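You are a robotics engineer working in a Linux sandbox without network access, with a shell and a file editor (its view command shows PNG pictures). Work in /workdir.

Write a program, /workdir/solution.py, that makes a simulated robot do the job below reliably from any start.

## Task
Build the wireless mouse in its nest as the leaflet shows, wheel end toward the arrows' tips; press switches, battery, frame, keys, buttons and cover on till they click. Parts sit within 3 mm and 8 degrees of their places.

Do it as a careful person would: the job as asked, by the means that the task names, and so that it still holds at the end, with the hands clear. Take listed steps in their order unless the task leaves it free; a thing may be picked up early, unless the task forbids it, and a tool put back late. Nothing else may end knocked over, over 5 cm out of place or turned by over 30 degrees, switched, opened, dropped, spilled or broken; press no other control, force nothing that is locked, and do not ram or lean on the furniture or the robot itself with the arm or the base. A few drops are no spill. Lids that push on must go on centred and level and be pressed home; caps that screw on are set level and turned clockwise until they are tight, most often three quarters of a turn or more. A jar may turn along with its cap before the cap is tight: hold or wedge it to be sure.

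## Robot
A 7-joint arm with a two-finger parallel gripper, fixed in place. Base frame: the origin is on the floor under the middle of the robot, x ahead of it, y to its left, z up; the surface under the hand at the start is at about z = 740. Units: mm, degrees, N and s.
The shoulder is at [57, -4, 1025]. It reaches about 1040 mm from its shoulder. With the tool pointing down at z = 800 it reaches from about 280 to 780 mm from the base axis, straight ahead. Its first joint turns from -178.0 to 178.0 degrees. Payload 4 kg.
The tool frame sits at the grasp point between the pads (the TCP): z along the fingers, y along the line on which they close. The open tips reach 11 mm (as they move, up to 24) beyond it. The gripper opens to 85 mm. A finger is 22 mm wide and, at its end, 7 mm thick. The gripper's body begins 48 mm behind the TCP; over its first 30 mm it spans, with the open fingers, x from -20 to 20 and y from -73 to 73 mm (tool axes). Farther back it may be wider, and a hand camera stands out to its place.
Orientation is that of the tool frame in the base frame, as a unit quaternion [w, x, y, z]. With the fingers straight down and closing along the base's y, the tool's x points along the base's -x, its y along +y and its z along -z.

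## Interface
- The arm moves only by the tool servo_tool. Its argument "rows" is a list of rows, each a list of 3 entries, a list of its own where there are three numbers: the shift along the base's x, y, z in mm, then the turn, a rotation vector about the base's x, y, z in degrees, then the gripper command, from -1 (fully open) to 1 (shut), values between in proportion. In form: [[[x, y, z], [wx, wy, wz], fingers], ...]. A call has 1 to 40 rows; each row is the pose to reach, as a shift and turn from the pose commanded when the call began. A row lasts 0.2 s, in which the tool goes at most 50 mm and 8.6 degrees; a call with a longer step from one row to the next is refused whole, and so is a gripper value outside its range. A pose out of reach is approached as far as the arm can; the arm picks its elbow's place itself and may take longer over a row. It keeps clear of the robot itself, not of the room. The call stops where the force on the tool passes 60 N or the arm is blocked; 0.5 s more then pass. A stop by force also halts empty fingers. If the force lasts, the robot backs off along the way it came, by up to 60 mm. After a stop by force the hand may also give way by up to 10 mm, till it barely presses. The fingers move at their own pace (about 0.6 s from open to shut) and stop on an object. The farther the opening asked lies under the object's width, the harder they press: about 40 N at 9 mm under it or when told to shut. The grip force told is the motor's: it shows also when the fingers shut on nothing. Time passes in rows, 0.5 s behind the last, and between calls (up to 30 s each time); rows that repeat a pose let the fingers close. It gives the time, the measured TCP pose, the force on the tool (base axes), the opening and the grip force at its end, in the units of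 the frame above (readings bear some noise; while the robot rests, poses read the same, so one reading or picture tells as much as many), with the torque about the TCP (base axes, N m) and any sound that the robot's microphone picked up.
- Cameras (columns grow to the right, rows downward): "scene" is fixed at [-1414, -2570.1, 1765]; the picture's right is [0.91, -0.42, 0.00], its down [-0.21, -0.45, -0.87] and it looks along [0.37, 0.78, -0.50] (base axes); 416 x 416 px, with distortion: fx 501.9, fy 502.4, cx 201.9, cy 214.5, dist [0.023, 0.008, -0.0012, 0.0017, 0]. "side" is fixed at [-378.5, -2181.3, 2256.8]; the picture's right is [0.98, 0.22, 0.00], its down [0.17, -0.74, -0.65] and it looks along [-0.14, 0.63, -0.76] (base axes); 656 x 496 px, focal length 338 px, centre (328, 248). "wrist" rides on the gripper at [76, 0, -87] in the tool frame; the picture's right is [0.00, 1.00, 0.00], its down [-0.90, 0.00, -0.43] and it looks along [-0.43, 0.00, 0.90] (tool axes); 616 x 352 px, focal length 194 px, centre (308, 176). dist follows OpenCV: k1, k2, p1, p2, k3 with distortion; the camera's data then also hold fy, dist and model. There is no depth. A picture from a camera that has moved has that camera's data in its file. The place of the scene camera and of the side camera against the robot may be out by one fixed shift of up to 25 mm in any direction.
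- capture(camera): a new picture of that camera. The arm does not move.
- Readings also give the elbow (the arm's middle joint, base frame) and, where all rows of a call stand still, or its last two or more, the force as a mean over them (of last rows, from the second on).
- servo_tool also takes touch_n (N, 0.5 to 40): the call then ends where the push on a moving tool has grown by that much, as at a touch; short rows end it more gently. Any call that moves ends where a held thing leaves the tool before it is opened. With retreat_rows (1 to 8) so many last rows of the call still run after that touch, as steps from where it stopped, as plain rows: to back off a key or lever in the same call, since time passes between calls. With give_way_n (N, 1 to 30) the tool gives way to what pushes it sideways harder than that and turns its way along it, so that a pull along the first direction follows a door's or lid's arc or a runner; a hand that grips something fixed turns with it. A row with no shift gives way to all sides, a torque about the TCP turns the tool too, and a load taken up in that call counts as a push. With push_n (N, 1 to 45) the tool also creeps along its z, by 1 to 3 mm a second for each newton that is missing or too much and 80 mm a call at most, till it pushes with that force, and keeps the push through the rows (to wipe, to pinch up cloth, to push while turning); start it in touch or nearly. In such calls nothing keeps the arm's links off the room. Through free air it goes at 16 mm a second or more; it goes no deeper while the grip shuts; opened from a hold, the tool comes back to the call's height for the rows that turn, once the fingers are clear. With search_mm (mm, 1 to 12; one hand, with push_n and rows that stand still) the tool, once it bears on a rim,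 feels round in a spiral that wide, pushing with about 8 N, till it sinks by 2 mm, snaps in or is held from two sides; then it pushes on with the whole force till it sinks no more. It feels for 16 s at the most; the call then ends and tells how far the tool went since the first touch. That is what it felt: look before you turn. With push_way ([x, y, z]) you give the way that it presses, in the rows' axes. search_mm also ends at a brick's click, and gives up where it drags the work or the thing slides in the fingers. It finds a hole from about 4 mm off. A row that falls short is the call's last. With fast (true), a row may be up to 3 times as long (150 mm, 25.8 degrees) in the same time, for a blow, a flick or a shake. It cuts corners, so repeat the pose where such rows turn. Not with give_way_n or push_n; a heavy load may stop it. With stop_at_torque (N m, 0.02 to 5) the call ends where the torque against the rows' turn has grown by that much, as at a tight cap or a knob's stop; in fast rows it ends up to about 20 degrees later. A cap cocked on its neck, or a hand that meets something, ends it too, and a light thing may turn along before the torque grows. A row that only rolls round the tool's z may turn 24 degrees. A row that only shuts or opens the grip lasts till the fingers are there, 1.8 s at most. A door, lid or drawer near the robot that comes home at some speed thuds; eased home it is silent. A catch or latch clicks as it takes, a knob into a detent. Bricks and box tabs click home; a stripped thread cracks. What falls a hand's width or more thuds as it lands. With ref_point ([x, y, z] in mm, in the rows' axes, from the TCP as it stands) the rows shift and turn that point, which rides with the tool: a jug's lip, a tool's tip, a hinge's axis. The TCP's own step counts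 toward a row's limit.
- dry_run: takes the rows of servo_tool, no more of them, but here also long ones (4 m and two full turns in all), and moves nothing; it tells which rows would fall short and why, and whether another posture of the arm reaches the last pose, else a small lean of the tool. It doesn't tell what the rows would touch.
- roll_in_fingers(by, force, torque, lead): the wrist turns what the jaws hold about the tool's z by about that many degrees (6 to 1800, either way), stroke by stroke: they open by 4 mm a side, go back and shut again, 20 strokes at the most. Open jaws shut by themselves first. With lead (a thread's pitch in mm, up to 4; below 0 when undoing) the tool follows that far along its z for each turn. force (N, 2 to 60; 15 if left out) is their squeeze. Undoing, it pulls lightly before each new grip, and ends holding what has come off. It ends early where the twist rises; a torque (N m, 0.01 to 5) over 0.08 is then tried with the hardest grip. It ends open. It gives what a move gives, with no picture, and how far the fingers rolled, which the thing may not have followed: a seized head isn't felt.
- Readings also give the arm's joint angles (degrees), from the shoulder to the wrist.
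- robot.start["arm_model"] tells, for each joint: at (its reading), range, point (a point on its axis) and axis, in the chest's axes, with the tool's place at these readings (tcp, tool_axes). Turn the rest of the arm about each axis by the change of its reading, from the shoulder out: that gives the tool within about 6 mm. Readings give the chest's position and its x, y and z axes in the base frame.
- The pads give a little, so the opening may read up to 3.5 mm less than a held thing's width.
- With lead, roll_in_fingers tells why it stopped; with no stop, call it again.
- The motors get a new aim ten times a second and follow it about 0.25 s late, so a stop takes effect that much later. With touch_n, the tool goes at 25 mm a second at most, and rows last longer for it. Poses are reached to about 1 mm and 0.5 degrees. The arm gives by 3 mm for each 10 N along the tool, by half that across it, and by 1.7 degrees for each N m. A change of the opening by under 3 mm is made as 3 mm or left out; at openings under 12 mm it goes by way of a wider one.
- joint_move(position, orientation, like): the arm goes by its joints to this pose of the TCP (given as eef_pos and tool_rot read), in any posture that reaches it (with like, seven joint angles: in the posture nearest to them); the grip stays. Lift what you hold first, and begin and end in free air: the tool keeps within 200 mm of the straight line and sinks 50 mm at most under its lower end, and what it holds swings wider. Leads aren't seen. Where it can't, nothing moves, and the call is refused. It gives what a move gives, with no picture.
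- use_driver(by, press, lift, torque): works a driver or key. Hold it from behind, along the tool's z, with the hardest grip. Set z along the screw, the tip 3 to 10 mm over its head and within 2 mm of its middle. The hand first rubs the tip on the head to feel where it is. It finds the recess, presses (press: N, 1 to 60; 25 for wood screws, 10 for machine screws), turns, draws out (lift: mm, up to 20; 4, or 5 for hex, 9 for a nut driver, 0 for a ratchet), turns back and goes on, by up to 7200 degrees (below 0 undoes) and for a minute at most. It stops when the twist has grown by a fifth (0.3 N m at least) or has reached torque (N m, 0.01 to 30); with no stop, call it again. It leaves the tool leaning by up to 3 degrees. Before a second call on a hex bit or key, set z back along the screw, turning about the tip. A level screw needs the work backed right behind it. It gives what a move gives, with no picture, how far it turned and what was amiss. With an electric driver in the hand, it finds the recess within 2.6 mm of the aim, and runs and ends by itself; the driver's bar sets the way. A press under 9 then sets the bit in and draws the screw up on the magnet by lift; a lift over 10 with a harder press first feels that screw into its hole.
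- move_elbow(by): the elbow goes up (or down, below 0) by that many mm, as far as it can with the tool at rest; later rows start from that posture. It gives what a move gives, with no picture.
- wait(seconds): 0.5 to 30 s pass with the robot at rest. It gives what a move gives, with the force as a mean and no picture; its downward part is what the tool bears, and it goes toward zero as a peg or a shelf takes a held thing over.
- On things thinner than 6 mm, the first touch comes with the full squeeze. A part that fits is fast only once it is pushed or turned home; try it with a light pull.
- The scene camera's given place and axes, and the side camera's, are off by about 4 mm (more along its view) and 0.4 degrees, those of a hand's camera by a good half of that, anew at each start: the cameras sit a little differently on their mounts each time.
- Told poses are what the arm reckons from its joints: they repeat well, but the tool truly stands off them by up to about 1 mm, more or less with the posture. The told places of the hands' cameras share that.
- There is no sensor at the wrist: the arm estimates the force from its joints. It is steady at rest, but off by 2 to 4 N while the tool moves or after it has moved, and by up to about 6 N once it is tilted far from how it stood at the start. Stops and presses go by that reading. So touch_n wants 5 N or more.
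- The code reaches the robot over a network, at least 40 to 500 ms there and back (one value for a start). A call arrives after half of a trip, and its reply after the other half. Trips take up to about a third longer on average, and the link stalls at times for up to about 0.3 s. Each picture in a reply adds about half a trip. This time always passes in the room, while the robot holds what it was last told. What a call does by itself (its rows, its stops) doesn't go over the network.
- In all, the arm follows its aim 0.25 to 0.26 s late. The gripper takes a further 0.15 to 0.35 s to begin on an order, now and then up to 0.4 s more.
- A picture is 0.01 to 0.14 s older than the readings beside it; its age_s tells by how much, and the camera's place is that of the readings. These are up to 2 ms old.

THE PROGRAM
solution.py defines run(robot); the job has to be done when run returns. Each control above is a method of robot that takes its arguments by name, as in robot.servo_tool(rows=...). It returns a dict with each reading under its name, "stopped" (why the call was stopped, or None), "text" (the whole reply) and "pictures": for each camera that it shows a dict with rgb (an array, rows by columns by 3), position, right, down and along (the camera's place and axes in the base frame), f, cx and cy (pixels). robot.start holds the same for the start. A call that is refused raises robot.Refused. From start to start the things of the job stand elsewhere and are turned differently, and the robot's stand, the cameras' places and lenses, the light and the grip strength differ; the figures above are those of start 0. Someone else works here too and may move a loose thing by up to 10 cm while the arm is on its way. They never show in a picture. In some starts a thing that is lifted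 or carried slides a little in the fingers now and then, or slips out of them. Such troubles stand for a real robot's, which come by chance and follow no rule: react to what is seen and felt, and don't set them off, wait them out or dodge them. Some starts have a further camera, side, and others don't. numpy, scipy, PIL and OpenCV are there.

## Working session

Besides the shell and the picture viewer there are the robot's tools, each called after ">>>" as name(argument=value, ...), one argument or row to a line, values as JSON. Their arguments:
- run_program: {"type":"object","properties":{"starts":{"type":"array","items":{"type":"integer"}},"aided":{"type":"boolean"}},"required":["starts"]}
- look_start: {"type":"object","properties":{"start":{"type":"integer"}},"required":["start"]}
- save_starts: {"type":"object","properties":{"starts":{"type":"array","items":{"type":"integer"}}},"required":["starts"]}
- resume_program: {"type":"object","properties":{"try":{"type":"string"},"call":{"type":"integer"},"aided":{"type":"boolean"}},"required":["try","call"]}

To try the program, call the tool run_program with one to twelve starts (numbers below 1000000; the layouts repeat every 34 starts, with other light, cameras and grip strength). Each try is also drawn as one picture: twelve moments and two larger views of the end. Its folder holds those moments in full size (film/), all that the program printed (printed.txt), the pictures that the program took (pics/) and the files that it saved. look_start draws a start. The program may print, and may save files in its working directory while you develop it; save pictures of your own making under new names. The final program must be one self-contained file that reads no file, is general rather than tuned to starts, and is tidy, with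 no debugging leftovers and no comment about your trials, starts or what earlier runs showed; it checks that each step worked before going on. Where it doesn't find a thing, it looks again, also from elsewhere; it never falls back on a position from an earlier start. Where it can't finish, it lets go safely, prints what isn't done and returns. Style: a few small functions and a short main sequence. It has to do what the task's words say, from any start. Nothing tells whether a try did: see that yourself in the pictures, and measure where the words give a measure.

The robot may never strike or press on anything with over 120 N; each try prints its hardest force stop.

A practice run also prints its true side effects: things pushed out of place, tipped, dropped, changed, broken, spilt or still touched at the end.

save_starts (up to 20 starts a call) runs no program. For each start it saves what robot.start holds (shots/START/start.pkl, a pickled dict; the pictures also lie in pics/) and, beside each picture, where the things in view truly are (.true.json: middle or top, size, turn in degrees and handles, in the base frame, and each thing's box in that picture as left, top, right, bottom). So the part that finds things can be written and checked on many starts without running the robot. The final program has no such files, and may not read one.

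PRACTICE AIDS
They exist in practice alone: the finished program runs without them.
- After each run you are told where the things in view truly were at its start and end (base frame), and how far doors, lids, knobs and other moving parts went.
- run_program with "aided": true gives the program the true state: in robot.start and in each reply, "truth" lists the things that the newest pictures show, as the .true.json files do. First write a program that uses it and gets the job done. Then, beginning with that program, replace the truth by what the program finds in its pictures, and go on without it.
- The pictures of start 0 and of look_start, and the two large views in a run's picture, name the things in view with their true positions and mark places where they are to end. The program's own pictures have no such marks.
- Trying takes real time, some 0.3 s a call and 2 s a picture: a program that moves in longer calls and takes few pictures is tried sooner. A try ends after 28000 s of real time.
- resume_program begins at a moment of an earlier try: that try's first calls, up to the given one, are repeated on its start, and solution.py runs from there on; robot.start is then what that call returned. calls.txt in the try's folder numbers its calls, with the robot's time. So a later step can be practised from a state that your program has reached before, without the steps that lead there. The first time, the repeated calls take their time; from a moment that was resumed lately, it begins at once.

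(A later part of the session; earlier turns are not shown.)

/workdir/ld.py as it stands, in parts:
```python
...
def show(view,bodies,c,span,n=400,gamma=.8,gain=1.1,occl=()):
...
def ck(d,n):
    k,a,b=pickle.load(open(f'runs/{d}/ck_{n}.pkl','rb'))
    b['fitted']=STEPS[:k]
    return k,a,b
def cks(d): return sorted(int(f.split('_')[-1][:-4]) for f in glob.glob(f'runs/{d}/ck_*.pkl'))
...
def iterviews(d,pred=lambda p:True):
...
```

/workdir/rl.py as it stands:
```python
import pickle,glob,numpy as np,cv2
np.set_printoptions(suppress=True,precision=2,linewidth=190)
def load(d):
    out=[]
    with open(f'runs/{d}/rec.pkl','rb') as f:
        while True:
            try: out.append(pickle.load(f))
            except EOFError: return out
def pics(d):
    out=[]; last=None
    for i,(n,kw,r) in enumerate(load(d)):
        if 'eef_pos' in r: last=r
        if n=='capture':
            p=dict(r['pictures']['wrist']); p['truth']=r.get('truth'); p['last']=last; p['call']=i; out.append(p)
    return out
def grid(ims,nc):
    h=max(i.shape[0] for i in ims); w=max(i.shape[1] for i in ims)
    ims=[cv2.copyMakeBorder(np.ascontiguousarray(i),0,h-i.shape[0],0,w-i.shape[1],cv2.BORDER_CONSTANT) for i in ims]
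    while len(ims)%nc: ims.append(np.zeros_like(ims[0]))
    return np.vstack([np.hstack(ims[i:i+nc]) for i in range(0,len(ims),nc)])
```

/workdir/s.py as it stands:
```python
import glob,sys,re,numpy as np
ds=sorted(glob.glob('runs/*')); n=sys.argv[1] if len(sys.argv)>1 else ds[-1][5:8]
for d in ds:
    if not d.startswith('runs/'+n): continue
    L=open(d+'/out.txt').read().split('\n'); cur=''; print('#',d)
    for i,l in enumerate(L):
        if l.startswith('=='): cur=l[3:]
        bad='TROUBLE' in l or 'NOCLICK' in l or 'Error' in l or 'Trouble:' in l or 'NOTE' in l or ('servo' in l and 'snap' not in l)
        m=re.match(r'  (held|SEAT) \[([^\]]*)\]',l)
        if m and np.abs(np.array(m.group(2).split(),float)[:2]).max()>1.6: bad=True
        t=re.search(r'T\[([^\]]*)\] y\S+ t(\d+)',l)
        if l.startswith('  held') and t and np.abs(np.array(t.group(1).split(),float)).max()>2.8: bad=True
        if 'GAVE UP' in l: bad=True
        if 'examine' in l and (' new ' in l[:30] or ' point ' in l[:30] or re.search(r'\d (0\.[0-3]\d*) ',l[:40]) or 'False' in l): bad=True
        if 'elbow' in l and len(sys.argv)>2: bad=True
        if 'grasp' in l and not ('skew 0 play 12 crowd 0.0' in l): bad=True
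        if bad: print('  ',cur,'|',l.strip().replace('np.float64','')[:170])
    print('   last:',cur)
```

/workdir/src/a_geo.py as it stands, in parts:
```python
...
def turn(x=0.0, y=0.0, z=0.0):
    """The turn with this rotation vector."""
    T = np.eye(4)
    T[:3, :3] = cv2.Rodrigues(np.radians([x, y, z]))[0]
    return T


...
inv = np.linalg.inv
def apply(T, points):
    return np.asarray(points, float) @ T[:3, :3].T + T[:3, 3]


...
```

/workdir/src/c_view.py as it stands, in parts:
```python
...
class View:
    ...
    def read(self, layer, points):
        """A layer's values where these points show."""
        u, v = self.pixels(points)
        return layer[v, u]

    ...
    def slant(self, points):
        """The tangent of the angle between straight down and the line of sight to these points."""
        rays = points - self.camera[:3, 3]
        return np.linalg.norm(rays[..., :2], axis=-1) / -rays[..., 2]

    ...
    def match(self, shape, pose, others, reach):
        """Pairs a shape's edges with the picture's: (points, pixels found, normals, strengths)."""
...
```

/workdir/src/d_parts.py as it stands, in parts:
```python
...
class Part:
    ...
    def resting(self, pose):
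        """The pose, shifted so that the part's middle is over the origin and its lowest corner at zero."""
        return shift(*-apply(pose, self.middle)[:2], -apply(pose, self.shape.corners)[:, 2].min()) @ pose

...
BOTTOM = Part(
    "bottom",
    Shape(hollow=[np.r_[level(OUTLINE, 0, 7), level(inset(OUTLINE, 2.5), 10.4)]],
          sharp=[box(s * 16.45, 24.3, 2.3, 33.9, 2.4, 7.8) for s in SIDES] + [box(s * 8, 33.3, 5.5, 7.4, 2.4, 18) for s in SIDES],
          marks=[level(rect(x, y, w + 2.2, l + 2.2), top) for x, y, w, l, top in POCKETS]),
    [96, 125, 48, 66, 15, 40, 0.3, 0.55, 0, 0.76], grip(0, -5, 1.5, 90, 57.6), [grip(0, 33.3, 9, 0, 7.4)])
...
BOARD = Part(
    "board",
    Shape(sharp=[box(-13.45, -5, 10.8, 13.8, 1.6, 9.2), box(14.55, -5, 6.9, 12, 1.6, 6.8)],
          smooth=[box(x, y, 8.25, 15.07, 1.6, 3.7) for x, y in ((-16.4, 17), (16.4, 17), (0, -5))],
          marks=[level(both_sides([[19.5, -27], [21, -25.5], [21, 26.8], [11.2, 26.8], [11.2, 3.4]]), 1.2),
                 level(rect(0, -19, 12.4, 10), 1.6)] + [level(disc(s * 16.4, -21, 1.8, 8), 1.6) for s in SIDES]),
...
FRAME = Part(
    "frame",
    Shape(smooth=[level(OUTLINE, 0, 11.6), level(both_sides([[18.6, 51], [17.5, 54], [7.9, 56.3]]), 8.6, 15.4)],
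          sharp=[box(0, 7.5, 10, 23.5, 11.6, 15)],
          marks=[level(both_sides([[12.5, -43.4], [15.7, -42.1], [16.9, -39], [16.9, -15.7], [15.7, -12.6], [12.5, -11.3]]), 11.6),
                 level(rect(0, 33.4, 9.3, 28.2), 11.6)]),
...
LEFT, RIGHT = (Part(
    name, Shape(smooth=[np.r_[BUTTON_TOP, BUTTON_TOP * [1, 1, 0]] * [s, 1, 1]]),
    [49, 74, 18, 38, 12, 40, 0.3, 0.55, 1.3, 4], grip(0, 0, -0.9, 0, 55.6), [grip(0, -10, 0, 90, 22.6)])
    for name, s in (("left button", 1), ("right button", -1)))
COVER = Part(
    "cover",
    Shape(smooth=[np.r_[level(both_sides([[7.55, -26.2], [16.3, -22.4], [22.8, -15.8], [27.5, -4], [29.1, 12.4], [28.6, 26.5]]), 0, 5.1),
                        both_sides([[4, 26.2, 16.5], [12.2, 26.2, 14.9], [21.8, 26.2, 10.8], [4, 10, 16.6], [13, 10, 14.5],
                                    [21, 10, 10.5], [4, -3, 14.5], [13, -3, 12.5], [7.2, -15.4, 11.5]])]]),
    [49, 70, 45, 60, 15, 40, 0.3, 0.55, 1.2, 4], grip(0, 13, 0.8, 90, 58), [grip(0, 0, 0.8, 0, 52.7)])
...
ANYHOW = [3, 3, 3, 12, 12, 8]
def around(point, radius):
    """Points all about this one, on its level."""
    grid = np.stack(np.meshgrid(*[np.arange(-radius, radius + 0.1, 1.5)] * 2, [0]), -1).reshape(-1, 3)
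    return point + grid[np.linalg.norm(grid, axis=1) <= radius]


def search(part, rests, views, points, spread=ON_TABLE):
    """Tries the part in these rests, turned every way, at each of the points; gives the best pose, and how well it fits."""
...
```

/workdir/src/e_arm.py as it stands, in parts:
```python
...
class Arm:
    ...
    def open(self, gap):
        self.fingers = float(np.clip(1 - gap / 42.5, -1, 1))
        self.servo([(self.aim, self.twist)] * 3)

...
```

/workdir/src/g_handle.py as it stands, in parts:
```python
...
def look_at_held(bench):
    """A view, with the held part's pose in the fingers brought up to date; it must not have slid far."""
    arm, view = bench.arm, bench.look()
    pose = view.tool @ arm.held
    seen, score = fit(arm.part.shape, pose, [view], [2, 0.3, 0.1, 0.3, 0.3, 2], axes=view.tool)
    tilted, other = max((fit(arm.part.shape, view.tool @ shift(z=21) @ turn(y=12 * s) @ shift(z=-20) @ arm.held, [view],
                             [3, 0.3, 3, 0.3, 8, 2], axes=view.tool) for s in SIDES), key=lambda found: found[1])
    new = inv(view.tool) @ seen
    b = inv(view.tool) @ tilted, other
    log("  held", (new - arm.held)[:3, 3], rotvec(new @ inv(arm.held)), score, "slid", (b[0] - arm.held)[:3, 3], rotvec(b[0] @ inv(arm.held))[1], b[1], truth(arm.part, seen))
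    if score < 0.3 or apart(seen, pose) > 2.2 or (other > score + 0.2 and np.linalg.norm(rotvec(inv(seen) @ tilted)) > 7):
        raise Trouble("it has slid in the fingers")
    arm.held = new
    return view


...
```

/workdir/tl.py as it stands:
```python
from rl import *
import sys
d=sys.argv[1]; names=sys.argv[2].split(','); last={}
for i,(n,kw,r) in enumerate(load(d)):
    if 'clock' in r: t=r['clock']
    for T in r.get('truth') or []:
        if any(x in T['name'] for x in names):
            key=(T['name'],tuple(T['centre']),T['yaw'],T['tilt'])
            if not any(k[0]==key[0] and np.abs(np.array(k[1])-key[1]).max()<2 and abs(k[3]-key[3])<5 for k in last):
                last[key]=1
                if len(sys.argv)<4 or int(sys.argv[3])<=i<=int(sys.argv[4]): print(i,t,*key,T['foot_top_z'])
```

```bash
cd /workdir && python s.py 036 | cut -c1-200
```

```text
# runs/036_start17
   lens call 69 | examine lens point 1 0.53 True False [620.39 114.99 740.05] -5.01 1.0 T[-54.6 -82.    0.3] y73 t0 z[740.0, 753.0]
   battery call 419 | grasp skew 0 play 8 crowd 0.0 [475.46  44.78   0.  ] 35.2
   last: cover call 651
# runs/036_start18
   bottom call 47 | NOTE survey
   bottom call 47 | grasp skew 0 play 5 crowd 51.23 [693.27   1.06  -0.  ] 57.6
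   bottom call 47 | grasp skew 12 play 12 crowd 0.0 [729.78 -77.27  20.  ] 7.4
   board call 138 | examine board point 2 0.5 True True [413.46 555.11 739.05] -32.72 1.0 T[-0.6 -1.  -0.7] y0 t0 z[740.0, 749.0]
   switch call 283 | NOTE joint_move refused
   switch call 283 | NOTE joint_move refused
   switch call 283 | NOTE joint_move refused
   switch call 283 | TROUBLE 362 it slipped out of the fingers t 690.0 in nest [   4.17 -106.74   74.25]
   weight call 433 | TROUBLE 442 it slipped out of the fingers t 827.4 in nest [-122.16   10.75   51.65]
   frame call 597 | TROUBLE 603 the fingers met something t 1114.7 in nest [138.38  -0.03  25.25]
   frame call 597 | examine frame point 2 0.25 True False [692.81 268.02 740.25] -239.45 1.0 T[-46.9 -27.8  -0. ] y180 t0 z[740.0, 755.0]
   frame call 597 | examine frame new 2 0.37 True True [733.62 292.18 740.25] -59.16 1.0 T[-6.7 -4.  -0. ] y-0 t0 z[740.0, 755.0]
   key call 660 | NOTE joint_move refused
   key call 777 | NOTE joint_move refused
   last: cover call 891
# runs/036_start21
   switch call 166 | TROUBLE 173 it has been moved t 325.1 in nest [-282.94  -29.57   41.53]
   key call 444 | TROUBLE 460 it slipped out of the fingers t 894.6 in nest [ 297.98 -155.92   82.42]
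   last: cover call 651
# runs/036_start22
   left button call 628 | TOP -5.9 [-0.01 -0.08 -7.7 ] NOCLICK
   left button call 628 | TOP -6.9 [-0.11  0.12 -7.7 ] NOCLICK
   left button call 628 | TOP -6.9 [ 0.39 -0.28 -7.8 ] NOCLICK
   left button call 628 | TROUBLE 667 it doesn't click t 1246.0 in nest [-19.19  32.17  77.63]
   left button call 628 | examine left button blob 1 0.53 True False [443.44 508.97 740.47] -233.14 1.0 T[ 1.4 -1.9  7.4] y-6 t162 z[727.0, 756.0]
   left button call 628 | examine left button new 1 0.53 True False [442.27 513.55 740.47] -42.79 1.0 T[0.4 2.4 7.4] y-176 t162 z[727.0, 756.0]
   left button call 628 | examine left button blob 1 0.64 True False [444.86 509.48 740.47] -225.86 1.0 T[ 2.8 -1.4  7.4] y1 t162 z[727.0, 756.0]
   left button call 628 | examine left button point 1 0.6 True False [747.36 130.35 740.47] 44.98 1.0 T[ 305.5 -380.6    7.4] y-88 t162 z[727.0, 756.0]
   left button call 628 | NOTE survey
   left button call 628 | examine left button blob 1 0.64 True False [443.91 508.39 740.47] -225.45 1.0 T[ 1.8 -2.4  7.4] y2 t162 z[727.0, 756.0]
   left button call 628 | examine left button point 1 0.59 True False [747.48 130.03 740.47] 44.9 1.0 T[ 305.6 -380.9    7.4] y-88 t162 z[727.0, 756.0]
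   left button call 628 | NOTE survey
   left button call 628 | examine left button blob 1 0.63 True False [443.9  508.48 740.47] -225.43 1.0 T[ 1.8 -2.4  7.4] y2 t162 z[727.0, 756.0]
   left button call 628 | examine left button point 1 0.6 True False [747.41 130.16 740.47] 44.94 1.0 T[ 305.6 -380.7    7.4] y-88 t162 z[727.0, 756.0]
   left button call 628 | examine left button blob 1 0.57 True False [442.04 512.85 740.47] -44.38 1.0 T[0.1 1.7 7.4] y-177 t162 z[727.0, 756.0]
   left button call 628 | examine left button new 1 0.57 True False [442.04 512.84 740.47] -44.41 1.0 T[0.1 1.7 7.4] y-177 t162 z[727.0, 756.0]
   left button call 628 | GAVE UP no left button is to be seen
   last: left button call 628
# runs/036_start23
   switch call 128 | NOTE joint_move refused
   switch call 128 | NOTE joint_move refused
   switch call 128 | NOTE joint_move refused
   switch call 229 | NOTE joint_move refused
   switch call 229 | NOTE joint_move refused
   key call 598 | NOTE joint_move refused
   key call 598 | NOTE joint_move refused
   key call 598 | NOTE joint_move refused
   left button call 699 | examine left button blob 1 0.85 True False [575.15 432.5  740.83] 43.49 1.0 T[ 0.3 -0.4  0.7] y0 t0 z[740.0, 756.0]
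   left button call 699 | grasp skew 0 play 12 crowd 49.23 [672.63   3.47   0.  ] 55.6
   right button call 744 | servo [8, 3] [0. 0. 0.] stopped in row 2: it sank and bears again, or [-1.4, -2.4, 0.7] 55.6 [('the tool went since the first touch', [-0.2, 0.2, -0.8])]
   right button call 744 | NOTE SEARCH [-0.51  0.86  4.3 ] stopped in row 2: it sank and bears again, or is held from two sides; the commanded pose is now the measured one
   last: cover call 777
# runs/036_start24
   bottom call 48 | NOTE survey
   bottom call 48 | grasp skew 0 play 5 crowd 2.0 [ 472.59 -107.07   -0.  ] 57.6
   lens call 113 | examine lens point 1 0.51 True False [346.18 526.68 740.48] 18.52 1.0 T[ 54.2 127.7   0.7] y170 t0 z[740.0, 753.0]
   switch call 213 | NOTE joint_move refused
   wheel call 366 | examine wheel point 1 0.5 True True [349.7  523.33 759.08] 24.43 1.0 T-
   wheel call 366 | TROUBLE 371 it has been moved t 774.6 in nest [-192.64  -16.63   63.12]
   wheel call 366 | examine wheel point 2 0.29 True True [351.77 517.52 753.38] 18.62 1.0 T-
   wheel call 366 | examine wheel new 2 0.33 True True [377.7  527.66 753.38] -161.4 1.0 T-
   wheel call 366 | examine wheel point 2 0.3 True True [349.83 523.34 759.08] 24.62 1.0 T-
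   last: cover call 708
# runs/036_start25
   board call 110 | servo [8, 3] [0. 0. 0.] stopped in row 2: it sank and bears again, or [-0.9, -1.0, 0.4] 14.1 [('the tool went since the first touch', [-1.2, 1.3, -0.3])]
   board call 110 | NOTE SEARCH [-1.13  1.4  -0.21] stopped in row 2: it sank and bears again, or is held from two sides; the commanded pose is now the measured one
   switch call 354 | NOTE joint_move refused
   last: cover call 779
# runs/036_start26
   switch call 139 | TROUBLE 154 it slipped out of the fingers t 310.6 in nest [-135.34  -54.38   87.89]
   switch call 139 | servo [8, 3] [ 0.7  0.6 -2.5]  [-5.6, -4.5, 6.9] 12.9 [('the tool went since the first touch', [0.7, 0.6, -2.3])]
   switch call 139 | NOTE SEARCH [0.02 1.18 1.69] None
   weight call 396 | TROUBLE 408 it slipped out of the fingers t 835.0 in nest [  3.4  -36.41  67.29]
   weight call 396 | TROUBLE 420 the fingers missed it t 858.4 in nest [ 16.86 -25.12  41.29]
   weight call 396 | grasp skew 0 play 5 crowd 41.23 [598.98  -2.09  40.  ] 13.8
   weight call 396 | TROUBLE 431 the fingers met something t 885.3 in nest [ 15.38 -44.64  33.29]
   weight call 396 | examine weight point 2 0.4 False False [458.98 459.73 745.11] -150.68 0.0 T[  7.  -15.7 -14.9] y-7 t56 z[751.0, 769.0]
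   weight call 396 | examine weight new 2 0.55 False False [448.16 505.58 745.11] 46.29 -0.0 T[ 25.9  20.6 -13.9] y-106 t0 z[752.0, 766.0]
   weight call 464 | NOTE survey
   weight call 464 | NOTE survey
   weight call 464 | examine weight point 2 0.48 True False [431.62 480.91 745.11] -35.66 -0.0 T[  0.2  -2.1 -13.9] y66 t0 z[752.0, 766.0]
   weight call 464 | examine weight new 2 0.5 False False [455.08 498.11 745.11] 45.54 -0.0 T[ 22.9  24.  -13.9] y148 t0 z[752.0, 766.0]
   weight call 464 | examine weight point 2 0.47 True False [440.48 472.45 745.11] -36.74 0.0 T[ -1.   -1.7 -14.9] y98 t61 z[752.0, 768.0]
   weight call 464 | examine weight new 2 0.54 False False [475.99 518.99 745.11] -140.01 -0.0 T[ 33.7  35.6 -13.9] y-38 t0 z[752.0, 766.0]
   weight call 464 | examine weight point 2 0.5 True False [443.71 471.46 745.11] -209.87 -0.0 T[  0.7  -4.1 -13.9] y-108 t0 z[752.0, 766.0]
   weight call 464 | examine weight new 2 0.51 False False [465.1  506.63 745.11] -136.81 -0.0 T[ 23.1  22.9 -13.9] y-35 t0 z[752.0, 766.0]
   weight call 464 | examine weight point 2 0.01 False False [408.41 386.16 740.31] -24.85 1.0 T-
   weight call 464 | examine weight new 2 0.4 False False [436.63 421.02 745.11] 38.05 -0.0 T-
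   weight call 464 | GAVE UP no weight is to be seen
   last: weight call 464
```

```bash
cd /workdir && awk '/== left button/{p=1} p' runs/036_start22/out.txt | head -22 | cut -c1-220; python tl.py 036_start22 'left mouse' 628 700; echo; awk '/== weight call 396/{p=1} p' runs/036_start26/out.txt | head -48 | cut -c1-220; python tl.py 036_start26 'brass' 396 500
```

```text
== left button call 628
  examine left button blob 1 0.85 True True [591.64 148.01 740.47] 52.55 1.0 T[0.8 0.1 0.4] y1 t0 z[740.0, 756.0]
  grasp skew 0 play 12 crowd 0.0 [551.96  36.99   0.  ] 55.6
  grip t 1178.3 55.5 55.6 [-0.27 -0.19  1.08] hover 0.88 [0.07 0.33 0.26]
  held [-0.55  0.   -0.03] [ 0.05 -0.07  0.45] 0.72 slid [-0.4   0.03 -0.65] -2.36 0.85 T[-0.6 -0.1 -1.1] y-0 t0 z[762.0, 777.0]
  held [ 0.02 -0.02 -0.03] [ 0.06 -0.08  0.02] 0.71 slid [ 0.27  0.02 -0.74] -2.16 0.86 T[ 0.5 -0.7 -0.1] y-0 t0 z[794.0, 810.0]
  base [0.33 0.17 0.  ] 0.03 0.61
  DEPTH [-0.09  0.69  3.61]
  base [0.12 0.19 0.  ] -0.07 0.57
  SEAT [ 0.86 -0.26 -1.31] 0.8 0.64 T[ 26.1 -49.1  35.6] y-177 t162 z[727.0, 756.0]
  TOP -5.9 [-0.01 -0.08 -7.7 ] NOCLICK
  TOP -6.9 [-0.11  0.12 -7.7 ] NOCLICK
  TOP -6.9 [ 0.39 -0.28 -7.8 ] NOCLICK
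  TROUBLE 667 it doesn't click t 1246.0 in nest [-19.19  32.17  77.63]
  changed [np.int64(67), np.int64(87)]
  on nest 0.36 0.04 [ 21.06 -28.64  26.  ] [ 14.79 -19.15  14.54] -46.05 [ 0.37 -0.04  0.93] T[  17.5 -101.1   24. ] y-179 t162 z[727.0, 756.0]
  examine left button blob 1 0.53 True False [443.44 508.97 740.47] -233.14 1.0 T[ 1.4 -1.9  7.4] y-6 t162 z[727.0, 756.0]
  examine left button new 1 0.53 True False [442.27 513.55 740.47] -42.79 1.0 T[0.4 2.4 7.4] y-176 t162 z[727.0, 756.0]
  examine left button blob 1 0.64 True False [444.86 509.48 740.47] -225.86 1.0 T[ 2.8 -1.4  7.4] y1 t162 z[727.0, 756.0]
  examine left button blob 1 0.59 True True [487.29 112.83 740.47] 29.03 1.0 T[  45.5 -398.1    7.4] y-104 t162 z[727.0, 756.0]
  examine left button point 1 0.6 True False [747.36 130.35 740.47] 44.98 1.0 T[ 305.5 -380.6    7.4] y-88 t162 z[727.0, 756.0]
  NOTE survey
636 1179.9 left mouse button (592.0, 148.0, 770.0) 52.0 0 [762.0, 778.0]
638 1184.3 left mouse button (467.0, 463.0, 802.0) -45.0 0 [794.0, 811.0]
640 1186.3 left mouse button (467.0, 462.0, 790.0) -45.0 0 [782.0, 798.0]
641 1187.5 left mouse button (468.0, 462.0, 794.0) -45.0 0 [786.0, 802.0]
647 1196.6 left mouse button (468.0, 463.0, 782.0) -45.0 0 [774.0, 790.0]
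648 1198.4 left mouse button (442.0, 511.0, 741.0) 133.0 162 [727.0, 756.0]

== weight call 396
  examine weight blob 2 0.63 True True [480.77 329.99 740.31] -112.31 1.0 T[ 0.8 -0.   0.2] y24 t0 z[740.0, 754.0]
  grasp skew 0 play 12 crowd 0.0 [537.66  -0.42   0.  ] 9.8
  grip t 829.6 9.9 9.8 [-0.6   0.37 -0.16] hover 0.62 [0.   0.04 0.14]
  held [-0.12 -0.07  0.  ] [-0.01  0.04  0.01] 0.59 slid [-1.76 -0.09  2.78] 2.17 0.7 T[-0.3 -0.   0.3] y173 t1 z[762.0, 776.0]
  TROUBLE 408 it slipped out of the fingers t 835.0 in nest [  3.4  -36.41  67.29]
  changed [np.int64(503), np.int64(525)]
  on nest 0.62 0.5 [ 13.05 -34.91  10.  ] [ 16.88 -34.44  12.  ] -61.7 [-0.92  0.38  0.05] T[ 2.8 -3.3  2.3] y101 t53 z[751.0, 769.0]
  grasp skew 0 play 12 crowd 0.0 [616. -23.  -0.] 13.8
  grip t 858.4 0.0 13.8 [-1.53  2.83  6.7 ] hover 0.69 [0.69 0.41 0.33]
  TROUBLE 420 the fingers missed it t 858.4 in nest [ 16.86 -25.12  41.29]
  changed [np.int64(478), np.int64(475)]
  on nest 0.6 0.59 [ 12.71 -35.92   8.  ] [ 14.74 -37.77   7.52] -220.32 [-0.96 -0.26 -0.08] T[-1.1 -3.1 -2.2] y-77 t55 z[751.0, 769.0]
  grasp skew 0 play 5 crowd 41.23 [598.98  -2.09  40.  ] 13.8
  TROUBLE 431 the fingers met something t 885.3 in nest [ 15.38 -44.64  33.29]
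  changed [np.int64(798), np.int64(708)]
  on nest 0.55 0.31 [ 15.89 -29.66  11.  ] [ 16.18 -32.85  12.85] -243.39 [-0.94  0.33 -0.04] T[ 4.4 -1.7  3.2] y-99 t56 z[751.0, 769.0]
  examine weight point 2 0.4 False False [458.98 459.73 745.11] -150.68 0.0 T[  7.  -15.7 -14.9] y-7 t56 z[751.0, 769.0]
  examine weight new 2 0.55 False False [448.16 505.58 745.11] 46.29 -0.0 T[ 25.9  20.6 -13.9] y-106 t0 z[752.0, 766.0]
  examine weight blob 1 0.6 True True [676.83 249.88 740.31] -247.92 1.0 T[-0.2 -0.1  0.2] y146 t0 z[740.0, 754.0]
  grasp skew 0 play 12 crowd 0.0 [668.43   0.03   0.  ] 9.8
  grip t 926.7 9.7 9.8 [0.05 0.05 0.12] hover 0.74 [0.15 0.08 0.22]
  held [-0.35 -0.05  0.  ] [-0.02  0.02  0.01] 0.68 slid [-1.46 -0.09  1.95] 2.9 0.8 T[-0.4  0.3 -0.1] y57 t0 z[762.0, 776.0]
  held [0.34 0.02 0.  ] [-0.   -0.03 -0.05] 0.61 slid [-3.01 -0.07  1.67] -9.02 0.64 T[ 0.1  0.3 -0.4] y57 t0 z[777.0, 791.0]
  base [0.29 0.36 0.  ] 0.16 0.61
  DEPTH [0.15 0.28 0.36]
  base [ 0.1  0.2 -0. ] 0.01 0.61
  SEAT [ 0.22  0.18 -1.02] -0.26 0.48 T[-0.1  0.2 -0.4] y57 t0 z[752.0, 766.0]
== weight call 464
  NOTE survey
  NOTE survey
  examine weight point 2 0.48 True False [431.62 480.91 745.11] -35.66 -0.0 T[  0.2  -2.1 -13.9] y66 t0 z[752.0, 766.0]
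  examine weight new 2 0.5 False False [455.08 498.11 745.11] 45.54 -0.0 T[ 22.9  24.  -13.9] y148 t0 z[752.0, 766.0]
  examine weight point 2 0.47 True False [440.48 472.45 745.11] -36.74 0.0 T[ -1.   -1.7 -14.9] y98 t61 z[752.0, 768.0]
  examine weight new 2 0.54 False False [475.99 518.99 745.11] -140.01 -0.0 T[ 33.7  35.6 -13.9] y-38 t0 z[752.0, 766.0]
  examine weight point 2 0.5 True False [443.71 471.46 745.11] -209.87 -0.0 T[  0.7  -4.1 -13.9] y-108 t0 z[752.0, 766.0]
  examine weight new 2 0.51 False False [465.1  506.63 745.11] -136.81 -0.0 T[ 23.1  22.9 -13.9] y-35 t0 z[752.0, 766.0]
  examine weight point 2 0.01 False False [408.41 386.16 740.31] -24.85 1.0 T-
  examine weight new 2 0.4 False False [436.63 421.02 745.11] 38.05 -0.0 T-
GAVE UP no weight is to be seen
406 831.3 brass weight (480.0, 330.0, 769.0) -136.0 1 [762.0, 776.0]
408 835.0 brass weight (447.0, 472.0, 760.0) -163.0 53 [751.0, 769.0]
438 901.1 brass weight (427.0, 490.0, 759.0) 152.0 0 [752.0, 766.0]
452 928.4 brass weight (677.0, 250.0, 769.0) -34.0 0 [762.0, 776.0]
454 932.6 brass weight (437.0, 479.0, 784.0) -102.0 0 [777.0, 791.0]
456 934.9 brass weight (447.0, 470.0, 760.0) -135.0 61 [752.0, 768.0]
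456 934.9 brass weight (437.0, 479.0, 766.0) -102.0 0 [759.0, 773.0]
457 937.9 brass weight (437.0, 479.0, 760.0) -102.0 0 [753.0, 767.0]
```

```bash
cd /workdir && cat > u6.py <<'E'
from ld import *
d=sys.argv[1]; lo,hi=int(sys.argv[2]),int(sys.argv[3]); name=sys.argv[4]
k,a,b=ck(d,cks(d)[-1]); N=inv(b['nest'])
with open(f'runs/{d}/rec.pkl','rb') as f:
    for i in range(hi+1):
        try: n,kw,r=pickle.load(f)
        except EOFError: break
        if i<lo: continue
        T=[(np.round(apply(N,t['centre']),1).tolist(),t['tilt'],t['yaw']) for t in r.get('truth') or [] if name in t['name'] and np.linalg.norm(apply(N,t['centre']))<150]
        if 'eef_pos' in r: print(i,n[:5],{k:v for k,v in kw.items() if k not in('rows','position','orientation','like')},r['clock'],np.round(apply(N,r['eef_pos']),1),r['wrist_force'],r['finger_gap'],(r['stopped'] or '')[17:50],r.get('heard',''),T)
        else: print(i,n,T)
E
python u6.py 036_start22 638 654 'left mouse'
```

```text
638 servo {} 1184.3 [-16.4  23.8  63.5] [-1.8, 0.4, 0.2] 55.5   [([-17.4, 23.8, 51.5], 0, -45.0)]
639 capture [([-17.4, 23.8, 51.5], 0, -45.0)]
640 servo {} 1186.3 [-16.1  23.5  51. ] [-1.5, 0.7, 1.9] 55.5   [([-16.7, 23.0, 39.5], 0, -45.0)]
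641 servo {} 1187.5 [-15.4  24.1  55.2] [-2.3, 1.0, 0.5] 55.5   [([-16.0, 23.8, 43.5], 0, -45.0)]
642 servo {} 1188.7 [-16.4  24.6  50.9] [-2.0, 0.6, 0.9] 55.5   [([-16.7, 24.5, 39.5], 0, -45.0)]
643 servo {} 1189.8 [-16.4  23.3  54.7] [-1.5, -0.1, 0.3] 55.5   [([-17.4, 23.8, 43.5], 0, -45.0)]
644 servo {} 1191.0 [-16.   24.5  50.8] [-1.8, 0.2, 0.8] 55.5   [([-16.7, 24.5, 39.5], 0, -45.0)]
645 servo {} 1192.1 [-16.1  24.1  55.1] [-1.2, -0.5, 0.1] 55.5   [([-16.7, 24.5, 43.5], 0, -45.0)]
646 servo {} 1193.3 [-16.   23.9  50.9] [-1.3, 0.2, 1.2] 55.5   [([-16.7, 24.5, 39.5], 0, -45.0)]
647 servo {'touch_n': 6} 1196.6 [-16.   24.6  43.1] [-2.0, 0.1, 1.8] 55.5 : the force on the tool changed b  [([-16.7, 24.5, 31.5], 0, -45.0)]
648 servo {} 1198.4 [-15.9  24.1  42.1] [-2.2, 0.4, 0.4] 59.5   [([-69.0, 40.1, -9.5], 162, 133.0)]
649 servo {} 1200.4 [-15.9  23.8  66.6] [-2.1, -0.1, -0.8] 59.5   [([-69.0, 40.1, -9.5], 162, 133.0)]
650 servo {} 1201.9 [-16.   23.8  66.6] [-2.3, -0.1, -0.8] 85.2   [([-69.0, 40.1, -9.5], 162, 133.0)]
651 servo {} 1203.7 [-44.1 -55.8  55.5] [-0.2, 0.1, 1.8] 85.2   [([-69.0, 40.1, -9.5], 162, 133.0)]
652 capture [([-69.0, 40.1, -9.5], 162, 133.0)]
653 servo {} 1205.6 [-44.   20.1  55.6] [-2.1, 0.1, -0.1] 85.2   [([-69.0, 40.1, -9.5], 162, 133.0)]
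654 capture [([-69.0, 40.1, -9.5], 162, 133.0)]
```

```bash
cd /workdir && cat > u7.py <<'E'
import glob,re,collections,numpy as np,sys
np.set_printoptions(precision=2,suppress=True,linewidth=220)
S=collections.defaultdict(list)
for f in sorted(glob.glob('runs/0*/out.txt')):
    if int(f[5:8])<int(sys.argv[1]): continue
    k=-1; txt=open(f).read()
    if txt.startswith('####'): continue
    for l in txt.split('\n'):
        if l.startswith('=='): k+=1; cur=l[3:].split(' call')[0]; row=None
        m=re.match(r'  DEPTH \[([^\]]*)\]',l)
        if m: row=list(map(float,m.group(1).split()))+[np.nan]; S[k,cur].append(row)
        m=re.match(r'  TOP (\S+)',l)
        if m and row and np.isnan(row[3]): row[3]=float(m.group(1))
for k in sorted(S):
    v=np.array(S[k]); print(k,len(v),'mean',v[:,:2].mean(0),'sd',v[:,:2].std(0)); 
    if len(sys.argv)>2 and any(x in k[1] for x in sys.argv[2].split(',')): print(v[np.argsort(v[:,2])].T)
    else: print('     z',np.sort(v[:,2]).round(1))
E
python u7.py 26 button,cover
```

```text
(0, 'bottom') 33 mean [-0.1   0.69] sd [0.18 0.22]
     z [-0.7 -0.3 -0.1 -0.1 -0.  -0.   0.   0.1  0.1  0.1  0.2  0.2  0.3  0.3  0.3  0.4  0.4  0.5  0.5  0.5  0.5  0.6  0.6  0.7  0.7  0.7  0.7  0.7  0.8  0.9  1.1  2.9  5.3]
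(1, 'lens') 31 mean [-0.22  0.49] sd [0.2  0.35]
     z [-0.8 -0.8 -0.6 -0.6 -0.6 -0.6 -0.5 -0.5 -0.4 -0.4 -0.4 -0.4 -0.3 -0.3 -0.2 -0.2 -0.2 -0.2 -0.2 -0.1 -0.1 -0.  -0.   0.   0.   0.   0.1  0.1  0.1  1.4  1.6]
(2, 'board') 30 mean [-0.01  0.31] sd [0.23 0.39]
     z [-0.8 -0.6 -0.6 -0.5 -0.5 -0.4 -0.4 -0.4 -0.3 -0.2 -0.2 -0.1 -0.   0.   0.1  0.2  0.2  0.2  0.2  0.3  0.3  0.3  0.4  0.4  0.4  0.4  0.6  0.6  0.8  8.8]
(3, 'switch') 30 mean [-0.01  0.38] sd [0.2  0.35]
     z [1.1 1.3 1.4 1.4 1.5 1.5 1.7 1.8 1.8 1.9 2.  2.  2.  2.  2.1 2.1 2.1 2.3 2.3 2.4 2.4 2.4 2.4 2.5 2.5 2.6 2.6 2.6 3.6 4. ]
(4, 'switch') 30 mean [-0.08  0.69] sd [0.22 0.28]
     z [-2.3 -0.8 -0.3 -0.2 -0.2 -0.1 -0.  -0.  -0.   0.   0.   0.1  0.1  0.2  0.2  0.2  0.2  0.3  0.3  0.3  0.3  0.3  0.4  0.5  0.5  0.5  0.5  0.6  0.8  0.8]
(5, 'switch') 30 mean [-0.05  0.79] sd [0.25 0.22]
     z [-2.4 -0.4 -0.3  0.   0.   0.   0.1  0.1  0.1  0.2  0.2  0.2  0.3  0.3  0.4  0.4  0.5  0.5  0.5  0.5  0.6  0.6  0.7  0.7  0.8  0.8  0.9  0.9  1.   1.2]
(6, 'wheel') 27 mean [0.01 0.37] sd [0.21 0.27]
     z [-0.6 -0.4 -0.3 -0.2 -0.2 -0.2 -0.2 -0.2 -0.1 -0.1 -0.1 -0.1 -0.   0.   0.   0.   0.1  0.1  0.1  0.1  0.2  0.2  0.2  0.2  0.2  0.2  0.3]
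(7, 'weight') 30 mean [0.07 0.22] sd [0.22 0.28]
     z [-0.9 -0.4 -0.3 -0.3 -0.3 -0.2 -0.2 -0.2 -0.2 -0.2 -0.2 -0.2 -0.2 -0.2 -0.2 -0.2 -0.1 -0.1 -0.1 -0.1 -0.   0.   0.   0.   0.1  0.1  0.2  0.2  0.3  0.4]
(8, 'weight') 30 mean [0.04 0.24] sd [0.27 0.23]
     z [-0.7 -0.6 -0.5 -0.5 -0.5 -0.5 -0.4 -0.4 -0.4 -0.3 -0.3 -0.2 -0.2 -0.2 -0.2 -0.2 -0.1  0.   0.   0.   0.   0.1  0.2  0.2  0.2  0.3  0.4  0.4  0.4  2. ]
(9, 'weight') 28 mean [-0.07  0.19] sd [0.21 0.25]
     z [-0.8 -0.5 -0.5 -0.5 -0.5 -0.4 -0.4 -0.3 -0.3 -0.3 -0.2 -0.2 -0.2 -0.2 -0.1 -0.1 -0.1 -0.1 -0.   0.   0.   0.   0.   0.   0.   0.5  0.6  2.5]
(10, 'battery') 28 mean [-0.01  0.41] sd [0.23 0.28]
     z [0.8 0.9 0.9 1.  1.  1.  1.1 1.3 1.4 1.4 1.4 1.4 1.5 1.5 1.5 1.6 1.6 1.6 1.6 1.6 1.7 1.7 1.8 1.8 1.9 2.  2.1 2.8]
(11, 'frame') 28 mean [0.04 0.32] sd [0.26 0.38]
     z [ 1.1  1.2  1.2  1.3  1.3  1.3  1.4  1.4  1.4  1.4  1.5  1.5  1.5  1.5  1.6  1.6  1.6  1.6  1.6  1.7  1.7  1.8  1.8  2.   2.   3.   5.7 17.4]
(12, 'key') 25 mean [0.06 0.33] sd [0.24 0.22]
     z [-0.5 -0.2 -0.   0.   0.1  0.1  0.2  0.2  0.2  0.3  0.5  0.6  0.6  0.8  0.9  1.   1.   1.   1.   1.   1.1  1.2  1.2  1.3  1.4]
(13, 'key') 25 mean [0.02 0.25] sd [0.19 0.29]
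     z [-0.7 -0.2 -0.   0.   0.   0.1  0.1  0.1  0.1  0.1  0.2  0.2  0.4  1.   1.   1.1  1.1  1.2  1.2  1.3  1.3  1.3  1.4  1.4  1.7]
(14, 'left button') 25 mean [0.01 0.43] sd [0.25 0.2 ]
[[-0.01  0.1  -0.03 -0.33 -0.02  0.1   0.34  0.23 -0.38 -0.44 -0.09  0.4   0.24  0.03 -0.03  0.21 -0.09  0.1  -0.19  0.45  0.32 -0.06  0.09 -0.43 -0.34]
 [ 0.2   0.58  0.51  0.11  0.42  0.56  0.49  0.14  0.39  0.83  0.36  0.5   0.36  0.29  0.29  0.12  0.69  0.34  0.47  0.66  0.59  0.87  0.19  0.54  0.37]
 [ 2.59  3.12  3.15  3.2   3.24  3.3   3.33  3.39  3.42  3.43  3.51  3.56  3.57  3.58  3.59  3.6   3.61  3.62  3.63  3.73  3.77  3.84  3.92  3.92  4.16]
 [-0.44  0.3   0.49  0.1   0.54  0.53  0.71  0.54 -0.48  0.45  0.55  0.33  0.66  0.23  0.23  0.15 -5.9   0.43  0.53  0.1   0.85  0.53 -0.43  0.44  0.79]]
(15, 'right button') 23 mean [0.04 0.4 ] sd [0.25 0.3 ]
[[ 0.13  0.26 -0.1  -0.04 -0.05  0.07  0.38  0.13  0.27  0.    0.54 -0.14  0.32 -0.21  0.32 -0.25 -0.54  0.07 -0.29  0.34  0.03 -0.12 -0.21]
 [ 0.62  0.32  0.29  0.59  0.39  0.67  0.5   0.72  0.71 -0.01  0.43  0.8   0.23 -0.1   0.47  0.63  0.06  0.52  0.38 -0.3   0.32  0.01  0.93]
 [ 2.38  3.    3.1   3.25  3.28  3.4   3.53  3.57  3.6   3.64  3.68  3.82  3.9   3.92  3.93  3.94  3.97  4.    4.02  4.07  4.19  4.35  5.5 ]
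 [ 0.53  0.59  0.1   0.47  0.24 -0.37  0.64 -0.27  0.23  0.43  0.73  0.33 -0.38  0.35  0.61  0.55 -0.2  -1.01 -0.74  0.54 -0.35  0.69  0.55]]
(16, 'cover') 23 mean [0.   0.34] sd [0.16 0.26]
[[-0.08 -0.42 -0.35  0.05 -0.2   0.11  0.   -0.02  0.09  0.18 -0.02  0.11 -0.06  0.    0.09  0.19 -0.1  -0.05  0.08  0.19  0.05 -0.07  0.28]
 [ 0.13  0.67  0.13  0.32  0.15  0.32  0.29  0.34  0.07  0.31  0.46  0.2   0.47  0.4   0.4  -0.02 -0.06  0.62  0.25  0.08  1.04  0.79  0.56]
 [ 1.1   1.23  1.29  1.3   1.32  1.38  1.4   1.41  1.53  1.56  1.6   1.62  1.67  1.68  1.74  1.76  1.8   1.85  1.91  1.93  2.    2.08  2.21]
 [ 0.93  0.98  1.46  0.83  1.12  0.85  1.06  0.7   1.03  1.34  1.14  0.99  0.45  1.09  0.82  0.92  1.23  0.98  1.35  1.13  1.04  0.93  1.2 ]]
```

```bash
cd /workdir && for f in runs/02[6-7]*/out.txt runs/03[3-6]*/out.txt; do awk -v f=${f:5:11} '/^==/{cur=$2} /grip t/{g=$3} /TROUBLE.*(slip|slid)/{print f,cur,"grip",g,$0}' $f; done | sed 's/TROUBLE//; s/it slipped out of the fingers/slip/; s/it has slid in the fingers/slid/' | cut -c1-120; echo; grep -h -A1 "changed" runs/03*/out.txt | grep -v "^--" | sed 's/np.int64//g' | cut -c1-150 | grep -v examine | awk '/changed/{printf "\n%s",$0} /on nest/{printf " %s %s  %s",$3,$4,substr($0,index($0,"T"))}' | awk '/T/' | head -70
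```

```text
027_start0/ key grip 899.8    479 slip t 904.1 in nest [184.44 -32.94  93.27]
027_start1/ switch grip 327.8    155 slip t 343.9 in nest [-359.6  -125.47   36.07]
027_start1/ key grip 1233.3    573 slip t 1240.6 in nest [134.23 -15.82 107.28]
027_start8/ weight grip 880.2    402 slid t 882.2 in nest [159.87  51.68  44.98]
033_start10 switch grip 488.8    241 slip t 492.9 in nest [-135.64  -26.56  120.05]
033_start10 key grip 1037.9    512 slip t 1045.2 in nest [ 308.21 -178.22   80.27]
033_start6/ key grip 1063.5    510 slip t 1074.8 in nest [123.84  16.67 114.12]
034_start14 switch grip 458.8    216 slip t 464.6 in nest [-76.64  27.27  74.05]
034_start14 switch grip 568.3    269 slip t 572.2 in nest [-321.81  -48.91   83.65]
034_start14 key grip 1400.8    634 slip t 1405.3 in nest [-254.21  -60.89  120.15]
034_start14 cover grip 1861.7    834 slip t 1867.0 in nest [ 16.49 -49.8   68.95]
034_start16 lens grip 143.7    81 slip t 149.0 in nest [-42.31   9.85  74.97]
034_start16 lens grip 177.0    100 slip t 180.9 in nest [ 0.39 -3.59 66.17]
034_start16 switch grip 361.3    191 slip t 368.3 in nest [-332.73  -32.32   97.26]
034_start18 bottom grip 136.4    85 slip t 139.3 in nest [-104.32   54.26   75.4 ]
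034_start20 weight grip 687.2    396 slip t 692.0 in nest [ 18.78 -36.2   73.26]
036_start18 switch grip 687.0    362 slip t 690.0 in nest [   4.17 -106.74   74.25]
036_start18 weight grip 823.5    442 slip t 827.4 in nest [-122.16   10.75   51.65]
036_start21 key grip 882.0    460 slip t 894.6 in nest [ 297.98 -155.92   82.42]
036_start26 switch grip 306.7    154 slip t 310.6 in nest [-135.34  -54.38   87.89]
036_start26 weight grip 829.6    408 slip t 835.0 in nest [  3.4  -36.41  67.29]

  changed 721 0.61 0.93  T[ 0.  -0.6  0.4] y-0 t27 z[752.0, 770.0]
  changed 241 0.71 0.93  T[ 0.3 -0.4 -0.2] y-70 t90 z[752.0, 765.0]
  changed 250 0.76 0.92  T[ 0.6 -0.2 -0.1] y-87 t90 z[752.0, 765.0]
  changed 254 0.72 0.9  T[ 0.9 -0.4  0.1] y-147 t90 z[752.0, 765.0]
  changed 253 0.77 0.92  T[ 0.  -0.6 -0.4] y-36 t90 z[752.0, 765.0]
  changed 246 0.76 0.91  T[ 0.7 -0.5  0.2] y-86 t90 z[752.0, 765.0]
  changed 242 0.78 0.92  T[ 0.6 -0.1 -0.2] y-138 t90 z[752.0, 765.0]
  changed 241 0.77 0.91  T[ 0.5 -0.4  0.2] y-128 t90 z[752.0, 765.0]
  changed 247 0.76 0.87  T[ 0.8 -0.3  0.1] y172 t90 z[752.0, 765.0]
  changed 390 0.74 0.79  T[0.2 0.  0.4] y-180 t90 z[750.0, 756.0]
  changed 23 0.56 1.0  T[ -8.9 -32.2  -3.3] y-179 t0 z[760.0, 767.0]
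  changed 37 0.7 0.92  T[26.6  3.4 -6.1] y1 t0 z[760.0, 767.0]
  changed 123 0.68 0.46  T[-0.  -0.9  0.2] y-1 t0 z[760.0, 767.0]
  changed 30 0.56 1.0  T[ -2.2 -36.8   3.3] y2 t0 z[760.0, 767.0]
  changed 171 0.49 0.45  T[ 21.9 -10.2  27.3] y178 t0 z[760.0, 767.0]
  changed 207 0.53 0.36  T[ 23.3 -13.4  29.4] y-176 t0 z[760.0, 767.0]
  changed 676 0.45 0.91  T[-1.   0.6 -1.2] y-94 t88 z[754.0, 783.0]
  changed 73 0.52 0.48  T[-27.2  36.3  14.1] y-1 t90 z[739.0, 751.0]
  changed 376 0.57 0.7  T[-3.3 -1.4 -7.7] y2 t93 z[759.0, 772.0]
  changed 379 0.55 0.74  T[-2.9 -1.3 -7.5] y179 t94 z[759.0, 771.0]
  changed 390 0.55 0.82  T[ 2.4 -1.2  3.8] y94 t94 z[759.0, 772.0]
  changed 382 0.56 0.81  T[0.9 0.  0.1] y-84 t94 z[759.0, 772.0]
  changed 337 0.54 0.86  T[ 1.5 -1.4  1.2] y90 t87 z[758.0, 771.0]
  changed 365 0.71 0.84  T[ 0.2 -0.1  0.6] y90 t84 z[759.0, 772.0]
  changed 336 0.7 0.94  T[ 0.5 -0.5  0.8] y91 t88 z[759.0, 771.0]
  changed 353 0.69 0.88  T[-0.5 -0.4 -1.1] y90 t86 z[758.0, 771.0]
  changed [(2201), (1966)] 0.48 0.6  T[-0.6 -0.7 -2.9] y-5 t32 z[750.0, 777.0]
  changed [(8354), (8079)] 0.32 0.55  T[-3.8  1.6 -7.8] y-6 t14 z[742.0, 787.0]
  changed [(8229), (8199)] 0.33 0.54  T[-1.3  1.  -5.4] y-6 t14 z[742.0, 787.0]
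  changed [(667), (603)] 0.7 0.6  T[ 1.  -0.5 -0.6] y180 t0 z[770.0, 786.0]
  changed [(797), (808)] 0.69 0.6  T[ 0.2 -0.9 -1.5] y-171 t105 z[770.0, 783.0]
  changed [(1188), (1020)] 0.68 0.44  T[-0.1 -0.6 -0.5] y164 t102 z[770.0, 782.0]
  changed [(67), (87)] 0.36 0.04  T[  17.5 -101.1   24. ] y-179 t162 z[727.0, 756.0]
  changed [(503), (525)] 0.62 0.5  T[ 2.8 -3.3  2.3] y101 t53 z[751.0, 769.0]
  changed [(478), (475)] 0.6 0.59  T[-1.1 -3.1 -2.2] y-77 t55 z[751.0, 769.0]
  changed [(798), (708)] 0.55 0.31  T[ 4.4 -1.7  3.2] y-99 t56 z[751.0, 769.0]
```

```bash
cd /workdir && cat > u8.py <<'E'
from ld import *
d='036_start22'; P=np.array([442,511,740.47])
V=[v for v in iterviews(d,lambda p:p['call']>=668) if v.read(v.open,P) and v.slant(P)<1.0]
print([(v.call,round(v.slant(P),2)) for v in V])
V=[V[0],V[2],V[3]] if len(V)>3 else V
def settle(part,down,c=None):
    c=part.shape.corners.mean(0) if c is None else c
    pl=ConvexHull(part.shape.corners-c).equations
    for _ in range(8): down=pl[np.argmax(pl[:,:3]@down/-pl[:,3]),:3]
    return down
for p in (LEFT,COVER,FRAME,BOTTOM,BOARD): dn=settle(p,np.array([0,0,1.])); print(p.name,dn,np.degrees(np.arccos(-dn[2])))
rests=[LEFT.resting(turn(*t)@turn(180)) for t in ((),(12,),(-12,),(12,12),(12,-12),(-12,12),(-12,-12))]
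pose,score=search(LEFT,rests,V,around(P,10),ANYHOW); print(score,pose[2],apply(pose,LEFT.shape.corners)[:,2].min())
for p in (LEFT,RIGHT): print(p.name,search(p,p.rests,V,around(P,10))[1])
cv2.imwrite('v/a.png',grid([show(v,[],P,90,n=330) for v in V]+[show(v,[(LEFT.shape,pose)],P,90,n=330) for v in V],3))
E
python u8.py
```

```text
[(672, np.float64(0.94)), (674, np.float64(0.7)), (676, np.float64(0.34)), (678, np.float64(0.17)), (694, np.float64(0.87)), (696, np.float64(0.29)), (698, np.float64(0.89)), (704, np.float64(0.78)), (706, np.float64(0.14)), (708, np.float64(0.76)), (712, np.float64(0.15)), (728, np.float64(0.51)), (730, np.float64(0.5)), (740, np.float64(0.47)), (742, np.float64(0.35)), (746, np.float64(0.15)), (752, np.float64(0.34))]
left button [-0.39  0.11  0.92] 156.44002822625873
cover [ 0.   -0.16  0.99] 170.82379665962384
frame [-0.   -0.01  1.  ] 179.58519617381253
bottom [-0.   -0.09  1.  ] 174.83628609924742
board [ 0.09 -0.    1.  ] 174.7361697667001
0.672344951850558 [  0.1   -0.23  -0.97 751.07] 740.6796725726259
left button 0.42831087127160966
right button 0.525609894669314
```

View /workdir/v/a.png

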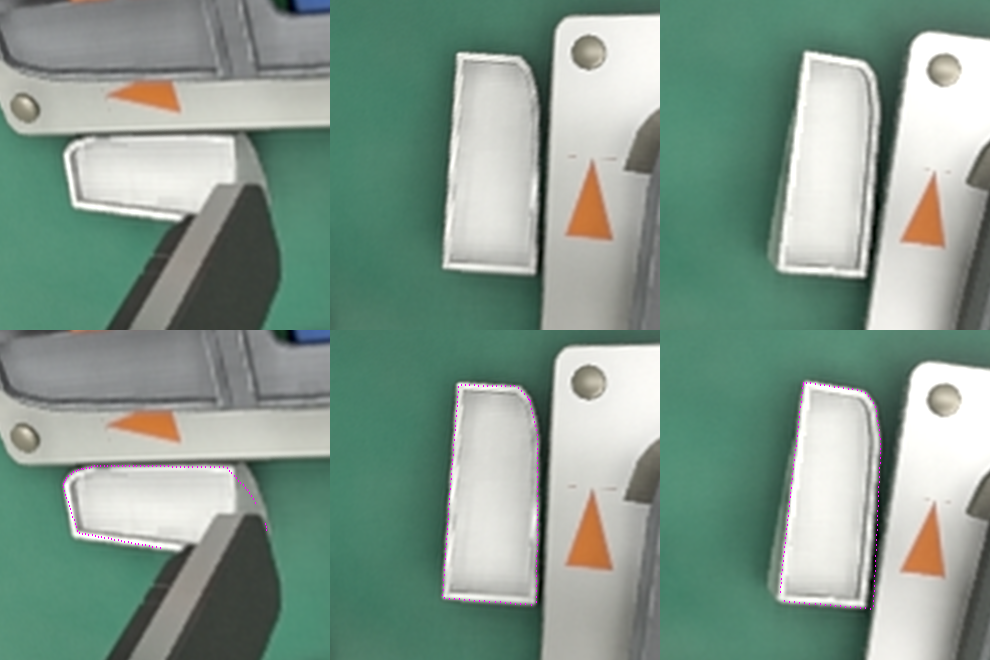

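```bash
cd /workdir && cat > solution.py <<'E'
import numpy as np
def run(robot):
    r = robot.start
    def p(tag, r): print(tag, r['eef_pos'], r['wrist_force'], r['moment'], r['finger_gap'], r['grasp_force'], r['stopped'], r.get('heard'), [(t['centre'], t['tilt'], t['yaw']) for t in r.get('truth') or [] if 'left mouse' in t['name']])
    p('start', r)
    robot.capture(camera='wrist')
    g = 1 - 59.6/42.5
    r = robot.servo_tool(rows=[[[0,0,0],[0,0,0],g]]*3); p('open', r)
    robot.capture(camera='wrist')
E
```

```text
(no output)
```

>>> resume_program(
  try="036_start22",
  call=647,
  aided=true,
)

```text
start 22: the program ran to its end; ended at 1199 s after 3 calls; force stops 0; side effects: none; picture: runs/037_start22/film.png
truly, at the start (base frame, mm): mouse bottom middle [235.0, 353.0, 749.0], turned 85.0 degrees; sensor lens middle [515.0, 267.0, 746.0], turned 67.0 degrees; mouse board middle [343.0, 535.0, 757.0], turned -21.0 degrees; micro switch middle [293.0, 669.0, 743.0], turned -64.0 degrees; micro switch middle [372.0, 709.0, 743.0], turned -59.0 degrees; micro switch middle [124.0, 622.0, 743.0], turned 37.0 degrees; battery pack middle [670.0, 429.0, 746.0], turned -83.0 degrees; mouse frame middle [600.0, 394.0, 748.0], turned 52.0 degrees; left mouse button middle [591.0, 148.0, 748.0], turned 52.0 degrees; board rest middle [340.0, 528.0, 746.0], turned -21.0 degrees; wheel stand middle [357.0, 638.0, 750.0], turned -22.0 degrees
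truly, at the end (base frame, mm): mouse bottom middle [463.0, 435.0, 759.0], turned -45.0 degrees; mouse board middle [474.0, 446.0, 763.0], turned -45.0 degrees; scroll wheel middle [486.0, 459.0, 766.0], turned 44.0 degrees; brass weight middle [427.0, 419.0, 759.0], turned -20.0 degrees; brass weight middle [447.0, 399.0, 759.0], turned -126.0 degrees; brass weight middle [437.0, 409.0, 759.0], turned -82.0 degrees; battery pack middle [448.0, 420.0, 759.0], turned -45.0 degrees; mouse frame middle [463.0, 435.0, 766.0], turned -45.0 degrees; speed key middle [472.0, 444.0, 778.0], turned 135.0 degrees; speed key middle [464.0, 436.0, 778.0], turned -45.0 degrees; left mouse button middle [468.0, 464.0, 779.0], turned -46.0 degrees; board rest middle [340.0, 528.0, 746.0], turned -21.0 degrees; wheel stand middle [356.0, 637.0, 750.0], turned -22.0 degrees; mouse leaflet middle [697.0, 608.0, 873.0], turned -44.0 degrees; trackball board middle [763.0, 148.0, 757.0], turned -45.0 degrees; board rest middle [763.0, 148.0, 746.0], turned -45.0 degrees
start [468.4, 462.5, 793.6] [-2.0, 0.1, 1.8] [0.13, -0.23, 0.02] 55.5 30.9 stopped in row 14: the force on the tool changed by as much as was asked; the commanded pose now lies on the row's line, as far along as the tool got None [([468.0, 463.0, 782.0], 0, -45.0)]
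open [468.1, 461.9, 792.9] [-2.0, 0.4, 0.4] [0.08, -0.26, 0.03] 59.5 0.0 None None [([468.0, 464.0, 779.0], 0, -46.0)]
```

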